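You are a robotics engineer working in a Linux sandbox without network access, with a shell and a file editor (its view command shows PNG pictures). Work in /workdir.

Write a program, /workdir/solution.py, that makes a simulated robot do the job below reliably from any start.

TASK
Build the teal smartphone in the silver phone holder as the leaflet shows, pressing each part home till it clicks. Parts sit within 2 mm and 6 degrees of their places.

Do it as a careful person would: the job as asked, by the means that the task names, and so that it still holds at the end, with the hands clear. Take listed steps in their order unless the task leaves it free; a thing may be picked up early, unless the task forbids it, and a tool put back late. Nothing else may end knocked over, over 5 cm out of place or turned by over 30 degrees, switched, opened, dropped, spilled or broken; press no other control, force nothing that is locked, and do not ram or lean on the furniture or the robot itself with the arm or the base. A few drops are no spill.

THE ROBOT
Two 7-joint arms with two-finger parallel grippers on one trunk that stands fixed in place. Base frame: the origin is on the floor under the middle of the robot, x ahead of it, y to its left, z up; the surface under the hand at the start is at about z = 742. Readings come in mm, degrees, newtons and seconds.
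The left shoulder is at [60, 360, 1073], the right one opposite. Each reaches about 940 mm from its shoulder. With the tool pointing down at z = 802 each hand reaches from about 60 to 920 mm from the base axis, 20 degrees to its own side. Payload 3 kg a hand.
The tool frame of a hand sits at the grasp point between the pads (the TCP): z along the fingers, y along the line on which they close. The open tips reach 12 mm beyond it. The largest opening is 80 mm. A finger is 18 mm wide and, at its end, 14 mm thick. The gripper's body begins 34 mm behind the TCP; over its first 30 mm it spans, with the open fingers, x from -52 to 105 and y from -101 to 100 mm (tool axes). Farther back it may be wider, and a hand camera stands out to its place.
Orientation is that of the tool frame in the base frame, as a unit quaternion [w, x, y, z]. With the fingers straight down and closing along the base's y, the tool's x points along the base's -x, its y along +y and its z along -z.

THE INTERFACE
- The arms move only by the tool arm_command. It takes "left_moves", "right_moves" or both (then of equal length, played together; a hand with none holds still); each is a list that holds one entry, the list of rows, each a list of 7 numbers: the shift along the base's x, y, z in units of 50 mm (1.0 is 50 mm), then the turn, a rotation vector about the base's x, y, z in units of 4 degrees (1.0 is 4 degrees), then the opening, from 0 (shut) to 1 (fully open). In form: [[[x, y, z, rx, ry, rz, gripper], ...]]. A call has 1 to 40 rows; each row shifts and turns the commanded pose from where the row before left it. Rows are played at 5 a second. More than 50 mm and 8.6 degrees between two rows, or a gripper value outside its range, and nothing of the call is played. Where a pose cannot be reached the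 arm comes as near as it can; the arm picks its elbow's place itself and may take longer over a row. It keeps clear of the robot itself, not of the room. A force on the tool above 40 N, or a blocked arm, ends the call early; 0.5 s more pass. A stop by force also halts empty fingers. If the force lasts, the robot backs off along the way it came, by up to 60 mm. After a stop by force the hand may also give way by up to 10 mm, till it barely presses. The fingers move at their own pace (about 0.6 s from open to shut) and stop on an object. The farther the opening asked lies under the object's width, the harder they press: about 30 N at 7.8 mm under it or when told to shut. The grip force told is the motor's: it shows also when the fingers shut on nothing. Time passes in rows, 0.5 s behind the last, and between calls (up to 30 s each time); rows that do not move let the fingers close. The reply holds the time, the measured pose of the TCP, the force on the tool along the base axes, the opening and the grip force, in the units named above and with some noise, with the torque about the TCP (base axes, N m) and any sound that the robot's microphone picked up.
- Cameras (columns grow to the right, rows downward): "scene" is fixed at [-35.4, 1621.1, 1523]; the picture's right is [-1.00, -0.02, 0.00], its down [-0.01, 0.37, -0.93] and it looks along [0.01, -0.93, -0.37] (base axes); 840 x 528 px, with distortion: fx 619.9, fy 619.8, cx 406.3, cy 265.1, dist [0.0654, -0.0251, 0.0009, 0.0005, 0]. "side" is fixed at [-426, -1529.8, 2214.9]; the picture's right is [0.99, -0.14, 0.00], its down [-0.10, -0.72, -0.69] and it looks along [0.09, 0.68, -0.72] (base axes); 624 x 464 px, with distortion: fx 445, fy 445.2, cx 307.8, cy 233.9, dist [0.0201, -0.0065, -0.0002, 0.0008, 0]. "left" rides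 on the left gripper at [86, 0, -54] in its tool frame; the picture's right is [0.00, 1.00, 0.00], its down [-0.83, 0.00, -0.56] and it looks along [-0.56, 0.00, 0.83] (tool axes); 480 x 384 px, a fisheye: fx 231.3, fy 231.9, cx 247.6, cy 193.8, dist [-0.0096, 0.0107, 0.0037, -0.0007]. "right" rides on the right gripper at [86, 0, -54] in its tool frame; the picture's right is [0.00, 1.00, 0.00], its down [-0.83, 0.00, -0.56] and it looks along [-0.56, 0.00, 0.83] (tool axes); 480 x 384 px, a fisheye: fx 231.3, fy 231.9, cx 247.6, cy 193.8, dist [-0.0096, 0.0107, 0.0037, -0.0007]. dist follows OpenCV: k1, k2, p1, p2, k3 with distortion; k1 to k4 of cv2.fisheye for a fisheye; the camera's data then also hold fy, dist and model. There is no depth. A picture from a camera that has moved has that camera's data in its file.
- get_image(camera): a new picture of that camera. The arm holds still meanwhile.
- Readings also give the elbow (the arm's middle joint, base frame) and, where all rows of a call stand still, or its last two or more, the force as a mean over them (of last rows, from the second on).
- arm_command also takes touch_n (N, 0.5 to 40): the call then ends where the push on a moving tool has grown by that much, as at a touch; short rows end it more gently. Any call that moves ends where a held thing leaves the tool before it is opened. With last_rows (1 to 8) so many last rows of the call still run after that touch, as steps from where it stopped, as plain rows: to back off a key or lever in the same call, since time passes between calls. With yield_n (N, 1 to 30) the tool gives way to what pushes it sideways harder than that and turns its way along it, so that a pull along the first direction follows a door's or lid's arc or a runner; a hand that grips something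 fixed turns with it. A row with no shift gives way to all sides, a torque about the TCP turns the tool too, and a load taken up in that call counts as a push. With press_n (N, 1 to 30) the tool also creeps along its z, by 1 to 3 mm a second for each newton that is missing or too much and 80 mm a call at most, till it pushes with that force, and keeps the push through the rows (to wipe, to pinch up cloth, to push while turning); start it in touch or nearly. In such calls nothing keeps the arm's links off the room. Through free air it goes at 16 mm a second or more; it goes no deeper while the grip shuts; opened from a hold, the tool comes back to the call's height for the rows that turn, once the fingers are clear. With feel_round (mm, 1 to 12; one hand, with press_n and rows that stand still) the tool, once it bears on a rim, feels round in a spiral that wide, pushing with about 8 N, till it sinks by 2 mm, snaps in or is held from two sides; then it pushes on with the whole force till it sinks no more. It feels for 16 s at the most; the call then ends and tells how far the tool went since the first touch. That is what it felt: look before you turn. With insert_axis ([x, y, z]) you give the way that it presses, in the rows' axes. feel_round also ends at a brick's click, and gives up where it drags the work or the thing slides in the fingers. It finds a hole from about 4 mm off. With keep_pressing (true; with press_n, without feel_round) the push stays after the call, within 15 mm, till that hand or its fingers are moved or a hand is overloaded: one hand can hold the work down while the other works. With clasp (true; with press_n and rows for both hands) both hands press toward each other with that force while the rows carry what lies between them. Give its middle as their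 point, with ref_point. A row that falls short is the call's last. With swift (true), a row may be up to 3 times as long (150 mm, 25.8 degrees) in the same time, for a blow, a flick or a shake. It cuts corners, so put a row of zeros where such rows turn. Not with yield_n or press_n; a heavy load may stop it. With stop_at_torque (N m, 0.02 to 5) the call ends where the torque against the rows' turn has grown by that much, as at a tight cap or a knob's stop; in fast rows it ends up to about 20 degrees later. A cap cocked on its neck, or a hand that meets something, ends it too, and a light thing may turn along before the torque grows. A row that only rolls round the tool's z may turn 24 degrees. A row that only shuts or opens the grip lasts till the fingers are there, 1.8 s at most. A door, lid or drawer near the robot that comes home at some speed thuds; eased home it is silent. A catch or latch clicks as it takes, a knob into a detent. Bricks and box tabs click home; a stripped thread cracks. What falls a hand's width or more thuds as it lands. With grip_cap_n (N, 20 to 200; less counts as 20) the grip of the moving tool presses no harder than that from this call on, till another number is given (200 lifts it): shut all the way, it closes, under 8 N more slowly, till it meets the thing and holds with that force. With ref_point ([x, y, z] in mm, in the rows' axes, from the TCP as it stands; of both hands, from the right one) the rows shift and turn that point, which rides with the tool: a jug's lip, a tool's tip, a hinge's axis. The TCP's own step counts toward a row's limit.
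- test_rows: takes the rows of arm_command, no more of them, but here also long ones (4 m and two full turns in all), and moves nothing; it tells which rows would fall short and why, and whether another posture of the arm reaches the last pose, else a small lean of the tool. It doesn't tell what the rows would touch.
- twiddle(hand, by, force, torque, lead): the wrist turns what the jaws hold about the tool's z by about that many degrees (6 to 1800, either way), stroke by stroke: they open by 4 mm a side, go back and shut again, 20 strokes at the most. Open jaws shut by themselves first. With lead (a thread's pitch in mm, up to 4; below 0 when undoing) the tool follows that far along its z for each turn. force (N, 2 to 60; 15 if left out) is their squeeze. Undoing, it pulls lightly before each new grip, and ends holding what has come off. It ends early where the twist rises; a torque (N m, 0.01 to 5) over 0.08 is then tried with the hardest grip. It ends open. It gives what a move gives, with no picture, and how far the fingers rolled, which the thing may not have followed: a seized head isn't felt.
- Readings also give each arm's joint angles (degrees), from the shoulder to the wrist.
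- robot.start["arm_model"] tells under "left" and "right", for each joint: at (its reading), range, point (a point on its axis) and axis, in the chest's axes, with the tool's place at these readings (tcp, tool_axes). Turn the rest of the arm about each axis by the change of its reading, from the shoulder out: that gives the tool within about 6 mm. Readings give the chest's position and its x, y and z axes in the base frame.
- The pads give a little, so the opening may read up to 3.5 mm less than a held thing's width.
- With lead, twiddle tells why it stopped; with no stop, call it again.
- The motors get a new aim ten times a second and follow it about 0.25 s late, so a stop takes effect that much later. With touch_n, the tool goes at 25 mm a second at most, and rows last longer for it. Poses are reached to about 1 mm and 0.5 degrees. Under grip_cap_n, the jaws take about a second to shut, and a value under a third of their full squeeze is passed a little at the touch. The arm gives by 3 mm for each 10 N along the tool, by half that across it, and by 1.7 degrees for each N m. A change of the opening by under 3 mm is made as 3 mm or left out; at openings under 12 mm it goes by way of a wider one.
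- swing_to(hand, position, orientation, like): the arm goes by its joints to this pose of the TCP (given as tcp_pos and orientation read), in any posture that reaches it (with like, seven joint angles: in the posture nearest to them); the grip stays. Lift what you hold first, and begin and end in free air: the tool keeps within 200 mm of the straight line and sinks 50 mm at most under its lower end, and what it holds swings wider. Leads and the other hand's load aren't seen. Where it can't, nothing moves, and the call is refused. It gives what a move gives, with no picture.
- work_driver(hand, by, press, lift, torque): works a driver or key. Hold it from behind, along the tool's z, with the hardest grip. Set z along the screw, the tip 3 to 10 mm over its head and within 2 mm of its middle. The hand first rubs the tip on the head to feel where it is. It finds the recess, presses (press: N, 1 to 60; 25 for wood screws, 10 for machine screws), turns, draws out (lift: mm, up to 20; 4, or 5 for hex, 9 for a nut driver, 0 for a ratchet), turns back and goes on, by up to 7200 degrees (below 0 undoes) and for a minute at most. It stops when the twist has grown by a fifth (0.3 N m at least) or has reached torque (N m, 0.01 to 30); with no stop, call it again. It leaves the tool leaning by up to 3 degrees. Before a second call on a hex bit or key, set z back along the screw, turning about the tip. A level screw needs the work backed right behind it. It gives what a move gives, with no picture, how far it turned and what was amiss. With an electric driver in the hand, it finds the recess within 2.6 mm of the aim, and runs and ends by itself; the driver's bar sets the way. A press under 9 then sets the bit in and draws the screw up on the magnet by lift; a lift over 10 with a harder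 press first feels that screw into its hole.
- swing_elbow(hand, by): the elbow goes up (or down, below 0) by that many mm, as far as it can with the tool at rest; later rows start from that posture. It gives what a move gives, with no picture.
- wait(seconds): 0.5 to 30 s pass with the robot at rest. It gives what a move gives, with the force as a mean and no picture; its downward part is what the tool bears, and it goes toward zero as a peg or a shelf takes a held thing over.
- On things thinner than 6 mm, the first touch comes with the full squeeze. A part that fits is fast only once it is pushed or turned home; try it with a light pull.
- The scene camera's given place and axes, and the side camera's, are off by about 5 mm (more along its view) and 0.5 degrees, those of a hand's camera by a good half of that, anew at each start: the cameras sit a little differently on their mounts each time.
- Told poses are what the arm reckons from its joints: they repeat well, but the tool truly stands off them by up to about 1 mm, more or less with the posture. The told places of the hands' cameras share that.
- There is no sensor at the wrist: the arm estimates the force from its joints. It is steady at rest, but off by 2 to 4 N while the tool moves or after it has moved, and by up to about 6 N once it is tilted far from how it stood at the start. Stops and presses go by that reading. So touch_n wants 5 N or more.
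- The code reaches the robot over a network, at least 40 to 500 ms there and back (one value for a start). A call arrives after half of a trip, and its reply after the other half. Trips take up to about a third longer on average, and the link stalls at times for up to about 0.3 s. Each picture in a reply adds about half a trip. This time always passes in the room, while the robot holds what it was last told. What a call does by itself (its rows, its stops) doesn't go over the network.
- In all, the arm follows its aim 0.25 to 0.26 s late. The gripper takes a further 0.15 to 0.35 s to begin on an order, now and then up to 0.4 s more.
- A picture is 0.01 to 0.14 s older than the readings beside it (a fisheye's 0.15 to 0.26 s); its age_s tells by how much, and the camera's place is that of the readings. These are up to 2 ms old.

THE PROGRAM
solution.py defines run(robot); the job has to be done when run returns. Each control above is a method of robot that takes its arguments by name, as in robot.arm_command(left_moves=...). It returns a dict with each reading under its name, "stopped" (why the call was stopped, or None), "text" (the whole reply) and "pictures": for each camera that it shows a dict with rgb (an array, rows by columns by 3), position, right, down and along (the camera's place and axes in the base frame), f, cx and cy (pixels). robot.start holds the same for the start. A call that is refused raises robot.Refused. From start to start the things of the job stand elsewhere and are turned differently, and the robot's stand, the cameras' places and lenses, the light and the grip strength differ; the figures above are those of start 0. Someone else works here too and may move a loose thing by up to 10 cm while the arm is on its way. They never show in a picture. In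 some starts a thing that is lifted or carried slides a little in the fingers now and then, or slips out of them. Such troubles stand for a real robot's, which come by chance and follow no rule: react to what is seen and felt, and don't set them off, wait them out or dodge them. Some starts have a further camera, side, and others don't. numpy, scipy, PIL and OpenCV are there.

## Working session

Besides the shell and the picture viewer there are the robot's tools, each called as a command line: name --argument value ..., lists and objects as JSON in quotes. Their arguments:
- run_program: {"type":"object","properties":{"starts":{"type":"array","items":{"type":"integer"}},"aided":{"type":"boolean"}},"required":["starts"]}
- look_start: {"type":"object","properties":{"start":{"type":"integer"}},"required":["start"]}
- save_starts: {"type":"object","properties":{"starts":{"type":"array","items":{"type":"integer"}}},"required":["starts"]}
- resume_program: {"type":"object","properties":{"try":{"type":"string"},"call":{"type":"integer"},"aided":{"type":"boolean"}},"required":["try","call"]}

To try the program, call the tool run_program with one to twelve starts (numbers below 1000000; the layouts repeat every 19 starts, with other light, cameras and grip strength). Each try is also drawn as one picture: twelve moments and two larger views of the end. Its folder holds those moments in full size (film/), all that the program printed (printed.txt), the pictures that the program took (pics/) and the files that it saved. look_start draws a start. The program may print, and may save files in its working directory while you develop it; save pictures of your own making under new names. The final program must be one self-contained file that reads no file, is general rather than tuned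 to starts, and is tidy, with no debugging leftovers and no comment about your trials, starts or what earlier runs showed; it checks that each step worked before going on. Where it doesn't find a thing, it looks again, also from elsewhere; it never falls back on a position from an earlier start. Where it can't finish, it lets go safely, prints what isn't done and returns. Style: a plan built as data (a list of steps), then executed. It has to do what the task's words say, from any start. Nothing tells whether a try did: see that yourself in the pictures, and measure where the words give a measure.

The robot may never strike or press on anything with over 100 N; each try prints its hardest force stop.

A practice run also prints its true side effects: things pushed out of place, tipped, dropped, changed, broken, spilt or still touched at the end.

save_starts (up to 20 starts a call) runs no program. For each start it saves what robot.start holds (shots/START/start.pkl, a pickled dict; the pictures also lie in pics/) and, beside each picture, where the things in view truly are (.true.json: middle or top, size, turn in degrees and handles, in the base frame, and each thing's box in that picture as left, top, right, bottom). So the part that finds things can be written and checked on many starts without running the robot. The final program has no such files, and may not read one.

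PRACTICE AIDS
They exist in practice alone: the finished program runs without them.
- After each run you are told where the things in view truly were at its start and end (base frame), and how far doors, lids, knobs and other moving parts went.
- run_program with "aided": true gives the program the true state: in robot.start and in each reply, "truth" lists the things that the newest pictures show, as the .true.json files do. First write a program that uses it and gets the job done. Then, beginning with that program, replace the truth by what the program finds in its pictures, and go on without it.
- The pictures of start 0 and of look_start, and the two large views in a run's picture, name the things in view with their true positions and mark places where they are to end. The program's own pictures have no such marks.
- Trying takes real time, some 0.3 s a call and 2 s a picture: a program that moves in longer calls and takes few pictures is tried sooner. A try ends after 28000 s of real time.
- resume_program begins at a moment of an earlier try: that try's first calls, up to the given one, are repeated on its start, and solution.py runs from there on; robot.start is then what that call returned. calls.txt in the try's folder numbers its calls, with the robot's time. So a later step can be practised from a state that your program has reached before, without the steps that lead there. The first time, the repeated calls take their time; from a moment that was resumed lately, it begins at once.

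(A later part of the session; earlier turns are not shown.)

```bash
cd /workdir/dev; cat src/c_parts* src/d_fit*
```

```text
# ---------------------------------------------------------------- the things of the job

COLOURS = dict(
    ground=(140, 135, 110), silver=(140, 148, 148), steel=(130, 138, 135), white=(188, 193, 180), screw=(170, 175, 180),
    frame=(98, 105, 108), rim=(102, 110, 110), foil=(52, 56, 55), text=(105, 110, 108), label=(115, 103, 50),
    black=(27, 30, 28), rubber=(40, 44, 44), plastic=(38, 40, 39), glass=(24, 28, 31), lens=(41, 55, 92),
    yellow=(180, 152, 40), gold=(175, 148, 48), brass=(148, 125, 58), amber=(112, 82, 36), copper=(145, 95, 58),
    red=(138, 48, 34), green=(46, 80, 55), teal=(42, 120, 125), blue=(48, 63, 95), cobalt=(44, 70, 120))
SIDE_SHADE = 0.45
BOARD_TOP, RIM_TOP = 1.3, 2.55
PAD_TOP, FRAME_FLOOR, COVER_TOP, RING_FLOOR = 14.0, 3.3, 10.0, 10.5

# Where a part is gripped and pressed: middle, size, the lowest and highest point for the fingertips,
# and the hand's yaws that close on it (0 closes along the part's y).
Handle = namedtuple("Handle", "x y width length low top yaws")


@dataclass(eq=False)
class Part:
    name: str
    shape: Shape
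    handle: Handle = None
    symmetry: int = 1

    @property
    def small(self):
        return self.shape.radius < 15

    def likes(self, frame):
        """All poses in which the part looks and fits as in this one."""
        return [frame @ pose(yaw=360 * k / self.symmetry) for k in range(self.symmetry)]


@dataclass(eq=False)
class Thing:
    """A part at a pose, with the holds that have failed on it there. While it is not sure which part it is,
    the merits tell how well each kind of part explains its pictures."""
    part: Part
    pose: np.ndarray
    merits: dict = field(default_factory=dict)
    fumbles: list = field(default_factory=list)

    def points(self):
        return apply(self.pose, self.part.shape.points)

    def gaps(self, points):
        return self.part.shape.gaps(apply(inverse(self.pose), points))

    def tops(self, points):
        """How high it stands under each point."""
        local = apply(inverse(self.pose), points)
        local[:, 2] = self.part.shape.tops(local)
        return np.where(local[:, 2] > 0, apply(self.pose, local)[:, 2], 0)


def module(name, colour, width, length, height, *marks):
    """A small block with marks on its top."""
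    prisms = [solid(colour, rect(width, length, radius=0.8), 0, height)] + [mark(c, o, height) for c, o in marks]
    handle = Handle(0, 0, width, length, 1.3, height, (0, 90))
    return Part(name, Shape(prisms), handle, 4 if width == length else 2)


def button(name, colour, diameter, height, *marks):
    """A small round part with marks on its top."""
    prisms = [solid(colour, disc(diameter), 0, height)] + [mark(c, o, height) for c, o in marks]
    return Part(name, Shape(prisms), Handle(0, 0, diameter, diameter, 1.3, height, (0,)), 24)


def socket(colour, width, length, x, y):
    return solid(colour, rect(width + 2.5, length + 2.5, x, y), BOARD_TOP, RIM_TOP, rect(width + 0.95, length + 0.95, x, y))


def vents(spacing):
    return [("black", disc(1.1, x, y)) for x in (-spacing, spacing) for y in (-4, 0, 4)]


def holder_prisms():
    prisms = [solid("silver", rect(93.7, 179.2, radius=7.2), 1.3, 8.45), solid("rubber", rect(43.6, 111.2), 8.45, PAD_TOP),
              mark("yellow", [[-11, 76.8], [11, 76.8], [0, 87.7]], 8.45)]
    for sx, sy in itertools.product((-1, 1), repeat=2):
        prisms += [solid("black", rect(4.84, 23.84, sx * 32.86, sy * 63.18), 8.45, 17.8),
                   solid("black", rect(17, 4.84, sx * 21.94, sy * 72.68), 8.45, 17.8),
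                   solid("screw", disc(6.5, sx * 40.6, sy * 83.65), 8.45, 10.8)]
    return prisms


def frame_prisms():
    outline = rect(60, 140, radius=7.7)
    return [solid("glass", outline, 0, 1.7), solid("frame", outline, 1.7, FRAME_FLOOR),
            solid("rim", rect(56.25, 136.1, radius=5.7), FRAME_FLOOR, 5.6, rect(53.8, 133.7, radius=4.7)),
            *[solid("rim", rect(53.8, 0.7, 0, y), FRAME_FLOOR, 4.6) for y in (-42.4, 14.1, 57.85)],
            *[solid("rim", rect(0.7, 8.7, x, 62.5), FRAME_FLOOR, 4.6) for x in (-8.55, 8.55)],
            *[solid("gold", rect(10, 5.8, x, 62.4), FRAME_FLOOR, 3.9) for x in (-16, 16)],
            mark("foil", rect(44, 46, 0, -13.8, 2.5), FRAME_FLOOR), mark("copper", rect(30, 12, 0, 27.9, 1.5), FRAME_FLOOR)]


def cover_prisms():
    prisms = [solid("teal", rect(60, 140, radius=7.8), 0, COVER_TOP),
              solid("teal", disc(17.6, 0, 16), COVER_TOP, 11.65, disc(15.8, 0, 16))]
    for x in (-16, 0, 16):
        prisms += [solid("steel", disc(14.8, x, 46.7), COVER_TOP, 11.65, disc(12.5, x, 46.7)),
                   mark("plastic", disc(8.8, x, 46.7), COVER_TOP)]
    return prisms


HOLDER = Part("phone holder", Shape(holder_prisms()))
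REST = Part("board rest", Shape([solid("black", rect(270, 28.6), 0, 4),
                                 *[solid("rubber", rect(270, 7.5, 0, y), 4, 11) for y in (-10.55, 10.55)]]), symmetry=2)
LEAFLET = Part("leaflet", Shape([solid("white", rect(310, 420, 155, 0), -3, 0)]))
FRAME = Part("phone frame", Shape(frame_prisms()), Handle(0, 0, 60, 140, 1.3, 3.3, (90, 270)))
COVER = Part("back cover", Shape(cover_prisms()), Handle(0, -4, 60, 130, 3, COVER_TOP, (90, 270)))
CHARGING_BOARD = Part("charging board", Shape([
    solid("blue", rect(52.5, 23.1, radius=4), 0, BOARD_TOP), socket("black", 17, 15, -14.45, 0),
    socket("black", 8, 14, 9.63, 0), socket("black", 7, 13, 20.1, 0),
    solid("silver", rect(7.5, 12.4, 0, -4.4), BOARD_TOP, 5.4)]), Handle(0, -4.4, 7.5, 12.4, 3.1, 5.4, (0, 90, 180, 270)))
MAIN_BOARD = Part("main board", Shape([
    solid("green", rect(52.8, 41.4, radius=2.5), 0, BOARD_TOP), socket("black", 13, 13, -16, 10.5),
    socket("black", 11, 11, 0, 10.5), socket("black", 11, 14, 16, 10.5), socket("steel", 16, 14, -15.6, -10.4),
    socket("steel", 13, 14, 16, -10.4), solid("silver", rect(10, 14, 0.5, -10), BOARD_TOP, 6),
    mark("rubber", rect(6.8, 5.9, 0.5, -11.9), 6)]), Handle(0.5, -10, 10, 14, 3.2, 6, (0, 90, 180, 270)))
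BATTERY = Part("battery", Shape([
    solid("plastic", rect(52, 54, radius=2), 0, 6), mark("yellow", rect(52, 9.7, 0, 22.15, 1), 6),
    mark("text", rect(8, 8, 0, -20), 6), mark("text", rect(33, 4.5, 0, 8.5), 6),
    mark("label", rect(29, 4, 0, -10.3), 6)]), Handle(0, 0, 52, 54, 1.8, 6, (90, 270)))
EARPIECE = module("earpiece", "white", 15, 7.4, 6, ("black", rect(10.75, 3.6, radius=1.2)))
RADIO_SHIELD = module("radio shield", "steel", 13, 14, 4.1, *vents(3.5))
PROCESSOR_SHIELD = module("processor shield", "copper", 16, 14, 4.1, *vents(5))
MAIN_CAMERA = module("main camera", "plastic", 13, 13, 6.8, ("steel", disc(9.6)), ("glass", disc(6.5)), ("lens", disc(3.2)))
WIDE_CAMERA = module("wide camera", "brass", 11, 11, 6.15, ("black", disc(9.3)), ("lens", disc(3)))
ZOOM_CAMERA = module("zoom camera", "cobalt", 11, 14, 6.75, ("black", disc(9.3)), ("lens", disc(3)))
LOUDSPEAKER = module("loudspeaker", "plastic", 17, 15, 6.05,
                     ("silver", rect(13.2, 11.2, radius=2.5)), ("plastic", rect(10.2, 8.2, radius=1.5)))
VIBRATION_UNIT = module("vibration unit", "steel", 8, 14, 4.9, ("amber", rect(5, 8, radius=0.8)))
HEADPHONE_PORT = module("headphone port", "red", 7, 13, 5.4, *[("gold", rect(4, 1.55, 0, y)) for y in (-4, 0, 4)])
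LENS_CAP = button("lens cap", "black", 12, 3.8, ("steel", disc(11.2)), ("glass", disc(7.6)), ("lens", disc(3.5)))
READER = button("fingerprint reader", "white", 15, 3.7, ("brass", disc(12)), ("white", disc(11)))

LARGE_PARTS = (COVER, FRAME, REST, MAIN_BOARD, BATTERY, CHARGING_BOARD)
SMALL_PARTS = (EARPIECE, RADIO_SHIELD, PROCESSOR_SHIELD, MAIN_CAMERA, WIDE_CAMERA, ZOOM_CAMERA, LOUDSPEAKER,
               VIBRATION_UNIT, HEADPHONE_PORT, LENS_CAP, READER)


# ---------------------------------------------------------------- the plan

# A part goes to a place on its parent. With a brace, one fingertip holds the phone down at that
# point of the parent while the other presses: a press beyond the holder's pad would tip it.
Step = namedtuple("Step", "part parent place snaps brace", defaults=(True, None))


def build_plan():
    """The leaflet's panels in order. Within a panel, parts that need more finger room come first."""
    return [
        Step(FRAME, HOLDER, pose(0, 0, PAD_TOP), snaps=False),
        Step(CHARGING_BOARD, FRAME, pose(0, -54.65, FRAME_FLOOR)),
        Step(MAIN_BOARD, FRAME, pose(0, 36, FRAME_FLOOR)),
        Step(EARPIECE, FRAME, pose(0, 62.5, FRAME_FLOOR), brace=(0, 24)),
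        Step(RADIO_SHIELD, MAIN_BOARD, pose(16, -10.4, BOARD_TOP)),
        Step(PROCESSOR_SHIELD, MAIN_BOARD, pose(-15.6, -10.4, BOARD_TOP)),
        Step(WIDE_CAMERA, MAIN_BOARD, pose(0, 10.5, BOARD_TOP)),
        Step(MAIN_CAMERA, MAIN_BOARD, pose(-16, 10.5, BOARD_TOP)),
        Step(ZOOM_CAMERA, MAIN_BOARD, pose(16, 10.5, BOARD_TOP)),
        Step(LOUDSPEAKER, CHARGING_BOARD, pose(-14.45, 0, BOARD_TOP)),
        Step(VIBRATION_UNIT, CHARGING_BOARD, pose(9.63, 0, BOARD_TOP)),
        Step(HEADPHONE_PORT, CHARGING_BOARD, pose(20.1, 0, BOARD_TOP)),
        Step(BATTERY, FRAME, pose(0, -14.15, FRAME_FLOOR)),
        Step(COVER, FRAME, pose(0, 0, FRAME_FLOOR)),
        *[Step(LENS_CAP, COVER, pose(x, 46.7, RING_FLOOR)) for x in (0, -16, 16)],
        Step(READER, COVER, pose(0, 16, RING_FLOOR)),
    ]


STOCK = Counter(step.part for step in build_plan())


# ---------------------------------------------------------------- fitting things to pictures

LENS_FIELD = 1.0
COLOUR_STIFFNESS = 0.3
NOISE_FACTOR = 20
OPPONENTS = np.array([[0.58, 0.58, 0.58], [1.8, -1.8, 0], [1.0, 1.0, -2.0]], np.float32).T

Match = namedtuple("Match", "normal pull score likeness")
Fit = namedtuple("Fit", "pose score likeness normal")


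def finger_corners(opening):
    """The corners of each finger's tip and of its flaring root, in the hand's axes."""
    for side in (-1, 1):
        edges = side * (opening / 2 + np.array([0, 14, 7, 28]))
        yield grid((-9.5, 9.5), edges[:2], (0, 19))
        yield np.r_[grid((-10, 10), edges[1:3], (15,)), grid((-11, 11), edges[2:], (33, 50))]


class View:
    """A hand camera's picture, with the poses of hand and camera and the pixels that show the room."""

    def __init__(self, picture, hand, opening, correction, tint):
        self.rgb = (picture["rgb"] * tint).astype(np.float32)
        self.focal = np.array([picture["f"], picture["fy"]])
        self.centre = np.array([picture["cx"], picture["cy"]])
        self.bend = np.r_[np.asarray(picture["dist"])[::-1], 1.0]
        axes = Rotation.from_matrix(np.transpose([picture["right"], picture["down"], picture["along"]]))
        self.hand, self.camera = hand, rigid(axes.as_matrix(), picture["position"]) @ correction
        pixels = np.indices(self.rgb.shape[:2])[::-1].transpose(1, 2, 0)
        rays = self.rays(pixels) @ hand[:3, :3]
        in_field = np.linalg.norm((pixels - self.centre) / self.focal, axis=2) < LENS_FIELD
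        self.clear = in_field & (rays[..., 0] < -2.05 * rays[..., 2])
        for corners in finger_corners(opening):
            self.clear &= ~self.outline(apply(hand, corners), 3)

    def project(self, points):
        local = (points - self.camera[:3, 3]) @ self.camera[:3, :3]
        off_axis = np.maximum(np.hypot(local[..., 0], local[..., 1]), 1e-9)
        angle = np.arctan2(off_axis, local[..., 2])
        scale = angle * np.polyval(self.bend, np.minimum(angle, 1.5) ** 2) / off_axis
        return local[..., :2] * scale[..., None] * self.focal + self.centre

    def rays(self, pixels):
        flat = (pixels - self.centre) / self.focal
        angle = bent = np.maximum(np.hypot(flat[..., 0], flat[..., 1]), 1e-9)
        for _ in range(3):
            angle = bent / np.polyval(self.bend, angle ** 2)
        local = np.concatenate([flat * (np.sin(angle) / bent)[..., None], np.cos(angle)[..., None]], axis=-1)
        return local @ self.camera[:3, :3].T

    def on_plane(self, pixels, frame, z):
        """Where the pixels' rays meet the plane at height z of a frame."""
        rays, eye = self.rays(pixels), self.camera[:3, 3]
        reach = (z - (eye - frame[:3, 3]) @ frame[:3, 2]) / np.minimum(rays @ frame[:3, 2], -1e-3)
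        return eye + rays * reach[..., None]

    def outline(self, points, margin):
        """Mask of the points' convex hull in the picture."""
        mask = np.zeros(self.rgb.shape[:2], np.uint8)
        hull = cv2.convexHull(np.round(self.project(points)).astype(np.int32))
        cv2.fillPoly(mask, [hull], 1)
        cv2.polylines(mask, [hull], True, 1, 2 * margin)
        return mask > 0

    def painted(self, things):
        return paint(things, (), np.array(self.clear.shape[::-1]), self.project, self.camera[:3, 3])

    def imagined(self, things):
        """The picture that those things alone would give."""
        canvas, faces = self.painted(things)
        return smoothed(usual_colours(faces)[canvas], 0.8)

    def without(self, things, margin):
        """The same view with the pixels that show those things ruled out."""
        view = copy.copy(self)
        view.clear = self.clear & (cv2.dilate(self.painted(things)[0], np.ones((2 * margin + 1,) * 2)) == 0)
        return view

    def share_seen(self, points):
        pixels = np.clip(self.project(points).astype(int), -1, self.clear.shape[::-1]) + 1
        return float(np.pad(self.clear, 1)[pixels[:, 1], pixels[:, 0]].mean())


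def paint(things, backdrop, size, project, eye):
    """A picture of face numbers, and each number's face: its colour, its facing and whether it is of the things."""
    strokes, faces = [], {("ground", None, False): 0}
    for thing in [*backdrop, *things]:
        shape, frame = thing.part.shape, thing.pose
        corners = project(apply(frame, shape.points[::3]))
        if (corners.max(axis=0) < -size / 2).any() or (corners.min(axis=0) > 1.5 * size).any():
            continue
        base = frame[2, 3] + (shape.points[:, :2] @ frame[2, :2]).max()
        quarters, own = round((yaw_of(frame) - yaw_of(things[0].pose)) / 90), thing in things
        for height, order, colour, facing, rings in shape.strokes(
                lambda points: project(apply(frame, points)), apply(inverse(frame), eye), size):
            face = colour, None if facing is None else (facing + quarters) % 4, own
            strokes.append((base + height, order, faces.setdefault(face, len(faces)), rings))
    canvas = np.zeros(size[::-1], np.uint8)
    for _, _, number, rings in sorted(strokes, key=lambda stroke: stroke[:2]):
        cv2.fillPoly(canvas, rings, number, cv2.LINE_8, 4)
    return canvas, list(faces)


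def usual_colours(faces):
    return np.array([np.multiply(COLOURS[colour], 1.0 if facing is None else SIDE_SHADE)
                     for colour, facing, _ in faces], np.float32)


def coverage(view, things, backdrop, around, margin):
    """The window round some points, the faces that show in it, and each face's share of each pixel."""
    pixels = view.project(around)
    low = np.maximum(np.floor(pixels.min(axis=0)).astype(int) - margin, 0)
    high = np.minimum(np.ceil(pixels.max(axis=0)).astype(int) + margin, view.clear.shape[::-1])
    width, height = high - low
    if min(width, height) < 2 * margin:
        return None
    fine = 3 if width * height > 10000 else 5
    canvas, faces = paint(things, backdrop, (high - low) * fine,
                          lambda points: (view.project(points) - low + 0.5) * fine - 0.5, view.camera[:3, 3])
    shown = np.bincount(canvas.ravel(), minlength=len(faces)) > 0
    cells = np.add.outer(np.arange(height * fine) // fine * width, np.arange(width * fine) // fine)
    counts = np.bincount((cells * shown.sum() + (np.cumsum(shown) - 1)[canvas]).ravel(), minlength=width * height * shown.sum())
    shares = counts.reshape(height, width, -1).astype(np.float32) / fine ** 2
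    return np.s_[low[1]:high[1], low[0]:high[0]], list(itertools.compress(faces, shown)), shares


def smoothed(stack, sigma):
    return cv2.GaussianBlur(stack, (2 * int(2.5 * sigma + 0.5) + 1,) * 2, sigma).reshape(stack.shape) if sigma else stack


def compare(view, things, backdrop=(), soften=0.0, focus=None):
    """How things agree with a picture, and which twist about the first of them would improve that.

    The pixels near their edges count, or all within the hull of the focus points. The score is the share
    of the picture's detail that is explained when each face may take any colour, so that the light matters
    little; the likeness is that share when each face has its usual colour.
    """
    reach = int(4 + 2 * soften)
    points = np.concatenate([thing.points() for thing in things])
    drawn = coverage(view, things, backdrop, points if focus is None else focus, reach + 2)
    if drawn is None:
        return None
    window, faces, shares = drawn
    own = np.array([face[2] for face in faces])
    body = shares[..., own].sum(axis=2, keepdims=True)
    if focus is None:
        tones = shares @ (own * np.arange(1, len(faces) + 1)).astype(np.float32)
        flat = cv2.morphologyEx(tones, cv2.MORPH_GRADIENT, np.ones((2, 2))) < 0.2
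        used = view.clear[window] & (cv2.distanceTransform(flat.astype(np.uint8), cv2.DIST_L2, 3) < reach)
    else:
        used = view.clear[window] & view.outline(focus, 1)[window]
    if used.sum() < 40 or not own.any():
        return None
    blur = float(np.hypot(0.8, soften))
    basis = smoothed(np.dstack([shares, smoothed(body, 3.0) * (1 - body)]), blur)
    weight, box = used.astype(np.float32)[..., None], (2 * reach + 1,) * 2
    spread = cv2.blur(weight, box)[used][:, None]

    def detail(stack):
        return stack[used] - cv2.blur(stack * weight, box).reshape(stack.shape)[used] / spread

    picture, pattern = detail(smoothed(view.rgb[window], soften)), detail(basis)
    usual = np.r_[usual_colours(faces), [np.multiply(COLOURS["ground"], -0.3)]].astype(np.float32)
    expected, seen = pattern @ usual @ OPPONENTS, picture @ OPPONENTS
    gain = float(np.clip((expected * seen).sum() / ((expected ** 2).sum() + 1), 0.45, 1.8))
    likeness = 1 - float(((seen - gain * expected) ** 2).sum() / ((seen ** 2).sum() + 1))
    trust, ridge = np.ones((len(picture), 1), np.float32), COLOUR_STIFFNESS * np.eye(len(usual))
    for _ in range(2):
        weighted = pattern * trust
        gram = inverse(weighted.T @ pattern + ridge)
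        colours = (gram @ (weighted.T @ picture + COLOUR_STIFFNESS * gain * usual)).astype(np.float32)
        error = picture - pattern @ colours
        misfit = (error ** 2).mean(axis=1, keepdims=True)
        trust = 1 / (1 + misfit / (9 * np.median(misfit) + 4))
    score = 1 - float((error ** 2).sum() / ((picture ** 2).sum() + 1))

    model, frame = basis @ colours, things[0].pose
    moves = np.minimum(8 * smoothed(body, blur), 1)
    slopes = detail(moves * np.dstack([np.gradient(model, axis=1), np.gradient(model, axis=0)]))
    rows, columns = np.nonzero(used)
    depth = 0.7 * apply(inverse(frame), points)[:, 2].max()
    spots = view.on_plane(np.c_[columns + window[1].start, rows + window[0].start], frame, depth)
    here = view.project(spots)
    shifts = np.stack([view.project(spots + 0.1 * axis) - here for axis in np.eye(3)], axis=2) * 10
    turns = np.cross((spots - frame[:3, 3])[:, None], shifts) * np.radians(1)
    flow = np.concatenate([shifts, turns], axis=2).astype(np.float32)
    change = -(slopes[:, :3, None] * flow[:, None, 0] + slopes[:, 3:, None] * flow[:, None, 1])
    absorbed = ((pattern * trust).T @ change.reshape(len(change), -1)).reshape(-1, 3, 6)
    trusted = (change * trust[..., None]).reshape(-1, 6)
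    normal = trusted.T @ change.reshape(-1, 6) - sum(absorbed[:, c].T @ gram @ absorbed[:, c] for c in range(3))
    noise = NOISE_FACTOR * (float((trust * misfit).mean()) + 1) * (1 + soften) ** 2
    return Match(normal / noise, trusted.T @ error.ravel() / noise, score, likeness)


def slide(before, after, thing):
    """By how many rows of pixels a held thing has moved between two views of the same hand."""
    rows, columns = np.nonzero(before.outline(thing.points(), 0) & before.clear)
    shifts, costs = np.arange(-12, 13), []
    for shift in shifts:
        moved = after.rgb[np.clip(rows + shift, 0, len(after.rgb) - 1), columns]
        change = np.log((moved + 20) / (before.rgb[rows, columns] + 20))
        costs.append(np.abs((change - np.median(change)) @ OPPONENTS).mean())
    return abs(shifts[np.argmin(costs)])


def carried(things, frame):
    """The things moved together, so that the first comes to the frame."""
    motion = frame @ inverse(things[0].pose)
    return [Thing(thing.part, motion @ thing.pose) for thing in things]


def fit(views, things, slack, backdrop=(), softens=(2.0, 1.0, 0.0), expected=None):
    """Refines the pose of things that move together, in all views at once.

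    The slack tells how far each of the six freedoms may be from the expected pose, in that pose's axes.
    """
    frame = things[0].pose
    expected = frame if expected is None else expected
    axes = np.kron(np.eye(2), expected[:3, :3])
    prior = axes @ np.diag(1 / np.square(slack)) @ axes.T
    for soften in softens:
        for _ in range(8):
            matches = [match for view in views if (match := compare(view, carried(things, frame), backdrop, soften))]
            if not matches:
                return Fit(things[0].pose, 0.0, 0.0, np.zeros((6, 6)))
            normal = sum(match.normal for match in matches)
            step = np.linalg.solve(normal + prior, sum(match.pull for match in matches) + prior @ twist_between(frame, expected))
            size = np.linalg.norm(step[:3]) + np.radians(np.linalg.norm(step[3:])) * things[0].part.shape.radius
            frame = nudged(frame, step * min(1.0, (1.5 + 1.5 * soften) / max(size, 1e-9)))
            if size < 0.07 + 0.15 * soften:
                break
    return Fit(frame, float(np.mean([m.score for m in matches])), float(np.mean([m.likeness for m in matches])), normal)
```

```bash
cd /workdir/dev; cat src/e_search*; cat tail_log.py; cat mk.sh evs.sh; sh mk.sh; wc /workdir/solution.py
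```

```text
# ---------------------------------------------------------------- searching pictures

TABLE = 742.0
LEAFLET_LEAN = 58.0
MOUNT_PLAY = np.array([3, 3, 3, 0.3, 0.3, 0.3])
FIXED = 0.01
SPECK_STRENGTH = 0.045
LEAST_MERIT, LEAST_GAIN = 0.55, 0.15

Sighting = namedtuple("Sighting", "merit pose")


def merit_of(sighting):
    return sighting.merit


def tones_of(rgb):
    """How colours differ from that of the bare mat, in lightness and two hues."""
    return np.log((rgb + 20) / np.add(COLOURS["ground"], 20)).astype(np.float32) @ OPPONENTS


class Chart:
    """Views put together as seen from straight above, on the plane of a level frame. Rows run along its y."""

    def __init__(self, views, frame, width, length, pixel):
        xs, ys = (np.arange(-size / 2, size / 2, pixel) for size in (width, length))
        self.views, self.frame, self.pixel = views, frame, pixel
        self.spots = apply(frame, grid(xs, ys, [0])).reshape(len(xs), len(ys), 3).transpose(1, 0, 2)
        self.maps, self.weights = [], []
        for view in views:
            self.maps.append(np.ascontiguousarray(view.project(self.spots), np.float32))
            clear = cv2.remap(view.clear.astype(np.float32), self.maps[-1], None, cv2.INTER_LINEAR) > 0.99
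            self.weights.append(clear * (150 ** 2 / ((self.spots - view.camera[:3, 3]) ** 2).sum(axis=2)) ** 6)
        self.seen = sum(self.weights) > 0
        self.tones = self.merged(view.rgb for view in views)

    def merged(self, pictures):
        """The chart's tones from one picture for each view. The nearest camera counts most."""
        total = sum(cv2.remap(smoothed(rgb, 0.3 * (self.pixel - 1)), pixels, None, cv2.INTER_LINEAR) * weight[..., None]
                    for rgb, pixels, weight in zip(pictures, self.maps, self.weights))
        return tones_of(total / np.maximum(sum(self.weights), 1e-30)[..., None]) * self.seen[..., None]

    def pattern(self, part, yaw):
        """The tones that a part would have on the chart, and where it would cover it."""
        fine, size = 3, 2 * int(part.shape.radius / self.pixel) + 11
        canvas, faces = paint([Thing(part, pose(yaw=yaw))], (), np.full(2, size * fine),
                              lambda points: (points @ self.frame[:3, :2] / self.pixel + size / 2) * fine - 0.5, np.array([0, 0, 1e6]))
        rgb = cv2.resize(usual_colours(faces)[canvas], (size, size), interpolation=cv2.INTER_AREA)
        mask = (canvas[1::fine, 1::fine] > 0).astype(np.float32)
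        return tones_of(smoothed(rgb, 0.8)) * mask[..., None], mask

    def peaks(self, values, least):
        """Rows and columns of the values' local peaks, the highest first."""
        spacing = 2 * int(10 / self.pixel) + 1
        found = np.argwhere((values == cv2.dilate(values, np.ones((spacing, spacing)))) & (values > least) & self.seen)
        return sorted(map(tuple, found), key=lambda peak: -values[peak])

    def sightings(self, part, known):
        """The poses in which the part explains the chart better than the known things alone, the best first."""
        unexplained = ((self.tones - self.merged(view.imagined(known) for view in self.views)) ** 2).sum(axis=2)
        power, yaws, scores = (self.tones ** 2).sum(axis=2), np.arange(0, 360 / part.symmetry, 6), []
        for yaw in yaws:
            pattern, mask = self.pattern(part, yaw)
            before = cv2.filter2D(unexplained, -1, mask)
            after = (cv2.filter2D(power, -1, mask) + (pattern ** 2).sum()
                     - 2 * sum(cv2.filter2D(self.tones[..., c], -1, pattern[..., c]) for c in range(3)))
            around = cv2.filter2D(unexplained, -1, cv2.dilate(mask, np.ones((7, 7))) - mask)
            scores.append((before - after) / (before + after + around))
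        best, which = np.max(scores, axis=0), np.argmax(scores, axis=0)
        return [Sighting(best[peak], pose(*self.spots[peak], yaws[which[peak]])) for peak in self.peaks(best, 0.05)]

    def specks(self):
        """Spots where something small stands out from all that surrounds it."""
        coded = np.clip(self.tones * (30, 90, 90) + 128, 0, 255).astype(np.uint8)
        contrast = (coded.astype(np.float32) - cv2.medianBlur(coded, 2 * int(22 / self.pixel) + 1)) / 60
        strength = smoothed(np.minimum(np.linalg.norm(contrast, axis=2), 0.5) * self.seen, 3 / self.pixel)
        radius = round(14 / self.pixel)
        ring = cv2.circle(np.zeros((2 * radius + 1,) * 2, np.uint8), (radius, radius), radius, 1)
        return [self.spots[peak] for peak in self.peaks(strength - cv2.dilate(strength, ring), SPECK_STRENGTH)]

    def mat(self):
        """The outline of the largest stretch in the mat's colour."""
        tones = smoothed(self.tones, 1.5)
        bare = self.seen & (np.abs(tones[..., 1:]) < 0.15).all(axis=2) & (tones[..., 0] > -0.9)
        bare = cv2.morphologyEx(bare.astype(np.uint8), cv2.MORPH_OPEN, np.ones((5, 5)))
        labels = cv2.connectedComponents(bare)[1]
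        return cv2.convexHull(self.spots[labels == np.bincount(labels[labels > 0]).argmax(), :2].astype(np.float32))


def best_views(views, thing, count=2):
    """The nearest views that show most of a thing."""
    points = thing.points()[::4]
    ranked = sorted(((view.share_seen(points) ** 2 / np.linalg.norm(view.camera[:3, 3] - thing.pose[:3, 3]), index)
                     for index, view in enumerate(views)), reverse=True)
    return [views[index] for worth, index in ranked[:count] if worth > 0.5 * ranked[0][0]]


def resting(part, frame, supports):
    """The pose in which the part comes to lie when it is lowered from a level frame onto the things and the table."""
    local = part.shape.underside
    tops = np.max([np.full(len(local), TABLE), *(thing.tops(apply(frame, local)) for thing in supports)], axis=0)
    slopes = (-0.7, 0.7)
    z, along_x, along_y = linprog([1, 0, 0], -np.c_[np.ones(len(local)), local[:, :2]], -tops, bounds=[(TABLE, None), slopes, slopes]).x
    return pose(*frame[:2, 3], z, yaw_of(frame)) @ rigid(turn(np.degrees(np.arctan([along_y, -along_x, 0]))))


def buried(part, frame, known):
    """Whether a small part at that pose would be inside one of the known things."""
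    return part.small and any(thing.tops(frame[None, :3, 3])[0] > frame[2, 3] + 1.8 for thing in known)


def surroundings(part, frame):
    """Points that span a little more than the part at that pose."""
    return apply(frame, part.shape.points * (1.2, 1.2, 1))


def judged(views, things, known, focus, soften=0.0):
    """The first thing's pose, with how well the things explain all pixels in the focus."""
    matches = [match for view in views if (match := compare(view, things, known, soften, focus))]
    return Sighting(float(np.mean([match.score + match.likeness for match in matches] or [0])), things[0].pose)


def lying_pose(views, part, sighted, known):
    """Fits a part sighted at some level: on the table and on the things there, and turned either way round.
    The merit is nil where the known things alone explain the pictures as well."""
    views = best_views(views, Thing(part, sighted))
    if not views:
        return Sighting(0.0, sighted)

    def at_level(z):
        spot = views[0].on_plane(views[0].project(sighted[:3, 3]), np.eye(4), z + 0.7 * part.shape.height)
        return pose(*spot[:2], z, yaw_of(sighted))

    def fitted(start):
        z, tilt = FIXED if start[2, 3] < TABLE + 0.5 else 2, FIXED if part.small or tilt_of(start) < 1 else 4
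        found = fit(views, [Thing(part, start)], (8, 8, z, tilt, tilt, 8), known, (1.5, 0.0) if part.small else (4.0, 2.0, 0.0))
        return Sighting(-np.inf, start) if buried(part, found.pose, known) else judged(views, [Thing(part, found.pose)], known, focus)

    level = resting(part, sighted, known)[2, 3]
    starts = [at_level(TABLE)] + [resting(part, at_level(level), known)] * bool(level > TABLE + 1)
    focus = np.concatenate([surroundings(part, start) for start in starts])
    best = max(map(fitted, starts), key=merit_of)
    width, length = bounds(part.shape.points[:, :2])[2:]
    turns = [] if part.symmetry > 1 else [90, 180, 270] if 0.7 < width / length < 1.4 else [180]
    best = max([best, *(fitted(best.pose @ pose(yaw=yaw)) for yaw in turns)], key=merit_of)
    return best if best.merit > judged(views, known, (), focus).merit + LEAST_GAIN else best._replace(merit=0.0)


def identify(views, frame):
    """The small thing near a level frame, with the merit and pose of each kind of part that it might be."""
    merits, kinds = {}, SMALL_PARTS
    for _ in range(2):
        focus = apply(frame, np.r_[np.c_[disc(28), np.zeros(20)], np.c_[disc(28), np.full(20, 7)]])
        for part in kinds:
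            turned = [Thing(part, pose(*frame[:3, 3], yaw)) for yaw in np.arange(0, 360 / part.symmetry, 30)]
            start = max(turned, key=lambda thing: judged(views, [thing], (), focus, 1.0).merit)
            found = fit(views, [start], (4, 4, FIXED, FIXED, FIXED, 20), softens=(1.5, 0.0))
            seen = np.mean([view.share_seen(apply(found.pose, part.shape.points)) for view in views])
            merits[part] = Sighting(seen * judged(views, [Thing(part, found.pose)], (), focus).merit, found.pose)
        kinds = sorted(merits, key=lambda part: -merits[part].merit)[:4]
        frame = merits[kinds[0]].pose
    return Thing(kinds[0], frame, merits)


def mat_tint(views):
    """The gains that give the mat, which covers most of the table in front of the robot, its usual colour."""
    chart = Chart(views, pose(560, -50, TABLE), 300, 600, 3)
    ground = np.array(COLOURS["ground"])
    return ground / ((ground + 20) * np.exp(np.median(chart.tones[chart.seen], axis=0) @ inverse(OPPONENTS)) - 20)


def find_holder(views):
    sightings = Chart(views, pose(600, -50, TABLE + 9), 560, 760, 3).sightings(HOLDER, [])[:3]
    fits = [fit(views, [Thing(HOLDER, at_height(sighting.pose, TABLE))], (10, 10, FIXED, FIXED, FIXED, 8)) for sighting in sightings]
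    return max([Sighting(0.0, None), *(Sighting(found.score + found.likeness, found.pose) for found in fits)], key=merit_of)


def find_leaflet(views, holder):
    """The leaflet's foot is a long edge from mat to white beyond the top of the holder."""
    edges = []
    for yaw in np.arange(-24, 25, 2):
        chart = Chart(views, holder.pose @ pose(yaw=yaw) @ pose(y=190), 1000, 220, 2.5)
        white = chart.tones @ np.float32([0.5, 0, -0.7])
        step = np.clip(white[4:] - white[:-4], -0.1, 0.3) * chart.seen[4:] * chart.seen[:-4]
        step *= np.exp(-(chart.tones[:-4] ** 2 @ np.float32([1, 10, 10])))
        strength = cv2.blur(step, (int(420 / chart.pixel), 1), borderType=cv2.BORDER_CONSTANT)
        row, column = np.unravel_index(strength.argmax(), strength.shape)
        edges.append((strength.max(), *chart.spots[row + 2, column], yaw_of(chart.frame) + 90))
    strength, *foot = max(edges)
    return Sighting(strength, pose(*foot) @ rigid(turn([0, -LEAFLET_LEAN, 0])))


def calibrate(views, holder):
    """The correction of a camera's mount with which all its views agree on the holder, and the holder's pose."""
    correction, place = np.eye(4), holder.pose
    for softens in ((4.0, 2.0, 1.0), (1.0, 0.0)):
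        sights = []
        for view in views:
            found = fit([view], [Thing(HOLDER, place)], (8, 8, 3, 0.6, 0.6, 3), softens=softens)
            values, vectors = np.linalg.eigh(found.normal)
            root = np.sqrt(np.maximum(values, 0))[:, None] * vectors.T
            sights.append((view.camera, inverse(view.camera) @ found.pose, root))

        def errors(x):
            misses = [root @ twist_between(camera @ nudged(np.eye(4), x[:6]) @ seen, pose(x[6], x[7], TABLE, x[8]))
                      for camera, seen, root in sights]
            return np.concatenate([*misses, twist_between(np.eye(4), correction @ nudged(np.eye(4), x[:6])) / MOUNT_PLAY])

        best = least_squares(errors, np.r_[np.zeros(6), place[:2, 3], yaw_of(place)], loss="soft_l1", f_scale=2).x
        change, place = nudged(np.eye(4), best[:6]), pose(best[6], best[7], TABLE, best[8])
        correction = correction @ change
        for view in views:
            view.camera = view.camera @ change
    return correction, place


import pickle,time,traceback; np.set_printoptions(suppress=True,linewidth=220)
EXTRA=True; LOG=[]; EV=[]; STATE={}; T0=time.time()
def sh(T): return np.r_[T[:3,3],yaw_of(T),tilt_of(T)].round(1).tolist()
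def ev(*a): EV.append('%d '%len(LOG)+' '.join(str(x) for x in a))
def wrap(cls,name,after,before=None):
    f=getattr(cls,name)
    def g(self,*a,**k):
        b=before(self,*a,**k) if before else None
        try: r=f(self,*a,**k)
        except Setback as e:
            h=STATE['b'].hand; t=STATE.pop('trace',None)
            if getattr(e,'seen',0)==0: ev('  !',name,str(e)[:110],h and (sh(h.pose),h.width,STATE.get('lastw'),h.joints[2]),t and ' '.join('%.1f/%.0f'%(z,F[2]) for z,F,_,_ in t[-5:]) or ''); e.seen=1
            elif name in('grasp','lay','press','put_down'): ev('  ! in',name)
            raise
        after(self,r,b,*a,**k); return r
    setattr(cls,name,g)
def snap_bench():
    b=STATE['b'].bench
    return b and dict(holder=b.holder.pose,leaflet=b.leaflet.pose,mat=b.mat,built=[(t.part.name,t.pose) for t in b.built],loose=[(t.part.name,t.pose,{p.name:tuple(m) for p,m in t.merits.items()}) for t in b.loose])
def _look(self):
    reply=self.robot.get_image(camera=self.name); self.listen(reply); c=dict(reply['pictures'][self.name])
    c['rgb']=cv2.imencode('.png',c['rgb'])[1]
    c.update(hand=self.name,H=self.pose,w=self.width,truth=reply.get('truth'),X=self.correction,tint=self.tint,bench=snap_bench(),step=STATE.get('step'),
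             tag=traceback.extract_stack(limit=5)[-2].name+'/'+'/'.join(f.name for f in traceback.extract_stack(limit=5)[:-2]),load=self.load and (self.load.part.name,self.grip.hold,self.grip.landing),datum=self.datum)
    LOG.append(c); return View(reply['pictures'][self.name],self.pose,self.width,self.correction,self.tint)
Hand.look=_look
_read=Hand.read
def _rd(self,reply):
    _read(self,reply); STATE['clock']=reply.get('clock'); STATE['n']=STATE.get('n',0)+1
    if 'trace' in STATE: STATE['trace'].append((self.pose[2,3],self.force.copy(),reply.get('heard'),self.pose[:2,3]))
    elif reply.get('heard'): ev('  heard',reply['heard'])
Hand.read=_rd
def _sb(self,target,*a,**k): STATE['trace']=[]; return self.force.copy()
def _sa(self,r,f0,target,*a,**k):
    t=STATE.pop('trace'); ev('   sink',' '.join('%.1f/%.0f%s'%(z-target[2,3],F[2]-f0[2],h or '') for z,F,h,_ in t[-9:]),'xy',(self.pose-target)[:2,3].round(1),'F',(self.force-f0)[:2].round(0))
wrap(Hand,'sink',_sa,_sb)
_judged=judged
def judged(*a,**k):
    r=_judged(*a,**k); STATE['j']=(STATE.get('j',[])+[round(r.merit,2)])[-3:]; return r
def _ma(self,r,b,views,thing):
    st=STATE['stepobj']; rel=inverse(self.seat(st))@thing.pose
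    tr=[t for t in (LOG[-1]['truth'] or []) if t['name'].endswith(thing.part.name)]
    tr=min(tr,key=lambda t:np.hypot(*(t['centre'][:2]-thing.pose[:2,3]))) if tr else None
    ev('  measure',STATE['b'].hand.name,b,'>',thing.part.name,r,STATE.get('jm'),sh(thing.pose) if apart(rel,np.eye(4))>8 else ('SEAT',sh(rel),'off %.2f'%self.offset(st,thing)),tr and (tr['centre'][:2],tr['foot_top_z'][0],tr['yaw'],tr['tilt']) or '')
wrap(Bench,'measure',_ma,lambda s,v,t:t.part.name[:6])
def _gb(s,*a,**k): STATE['jm']=STATE.get('j'); return len(s.loose)
wrap(Bench,'gather',lambda s,r,n,*a,**k: len(s.loose)>n and ev('  gather',[(t.part.name[:6],*t.pose[:2,3].round().tolist(),round(float(t.merits[t.part].merit),2)) for t in s.loose[n:]]),_gb)
wrap(Bench,'seek',lambda s,r,n,c,p: ev('  seek',p.name,len(s.loose)>n and sh(s.loose[-1].pose),[(t['centre'][:2],t['foot_top_z'][0],t['yaw'],t['tilt']) for t in LOG[-1]['truth'] or [] if t['name'].endswith(p.name)]),lambda s,*a:len(s.loose))
wrap(Bench,'sight_phone',lambda s,r,b,*a: ev('   phone',twist_between(b,s.holder.pose)[[0,1,5]].round(2),s.built and twist_between(s.holder.pose,s.built[0].pose)[[0,1,5]].round(2)),lambda s,*a:s.holder.pose)
wrap(Builder,'grasp',lambda s,r,b,t,g: ev('  held w',s.hand.width,s.hand.squeeze),lambda s,t,g: ev('  pick',t.part.name,'cost %.1f'%g.cost,'hold',sh(g.hold),'seatyaw',g.landing is not None and round(yaw_of(g.landing@g.hold)),round(g.width,1),round(g.opening,1)))
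wrap(Hand,'unwind',lambda s,r,b: ev('  unwind',s.name,b,s.joints),lambda s:s.joints)
wrap(Hand,'holds_something',lambda s,r,b: (not r or STATE.pop('dbg',0)) and ev('  empty',s.width,s.squeeze))
_slide=slide
def slide(*a):
    r=_slide(*a)
    if r: ev('  slide',r)
    return r
wrap(Builder,'lay',lambda *a:None); wrap(Builder,'press',lambda *a:None); wrap(Hand,'settle',lambda *a:None); wrap(Hand,'set_fingers',lambda *a,**k:None)
wrap(Builder,'put_down',lambda s,r,b: ev('  put down',sh(s.hand.pose)))
wrap(Builder,'calibrate_height',lambda s,r,b: ev('datum',s.hand.name,round(s.hand.datum,2)))
wrap(Builder,'calibrate_camera',lambda s,r,b: ev('cal',s.hand.name,twist_between(np.eye(4),s.hand.correction).round(2),sh(s.bench.holder.pose),sh(s.bench.leaflet.pose)))
wrap(Planner,'press_pose',lambda s,r,b,h,st,t: ev('  press',sh(inverse(s.bench.seat(st))@r[0]),r[1]))
wrap(Hand,'move',lambda *a,**k:None)
_sf=Hand.set_fingers
def sf(s,o,*a,**k):
    w=s.width; _sf(s,o,*a,**k)
    if 0<w<o-1: STATE['lastw']=w
Hand.set_fingers=sf
def _db(s,st): STATE['step']=st.part.name; STATE['stepobj']=st; ev('==',st.part.name,'t',STATE['clock'],'real %.0f'%(time.time()-T0),'n',STATE['n']); STATE['k']=len(LOG)
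wrap(Builder,'do',lambda s,r,b,st: SUM.append('%s:%d'%(st.part.name[:4],len(LOG)-STATE['k'])),_db); SUM=[]
_init=Builder.__init__
def _in(self,robot): STATE['b']=self; _init(self,robot)
Builder.__init__=_in
_run=run
def run(robot):
    try: _run(robot)
    finally:
        print(' '.join(SUM),dict(STATE['b'].sounds),'t',STATE['clock'],'real %.0f cpu %.0f'%(time.time()-T0,time.process_time()))
        open('events.txt','w').write('\n'.join(EV)+'\n'); pickle.dump(LOG,open('log.pkl','wb'))
cd /workdir/dev; cat src/*.py ${1:-tail_log.py} > ../solution.py; cd ..; python -c "import solution"
grep -vE '^[0-9]+ +(sink|phone|press|datum|held)' $1/events.txt | grep -vE 'measure.*True \[[^]]*\] \[' | cut -c1-${2:-200}
 1669  9679 86638 /workdir/solution.py
```

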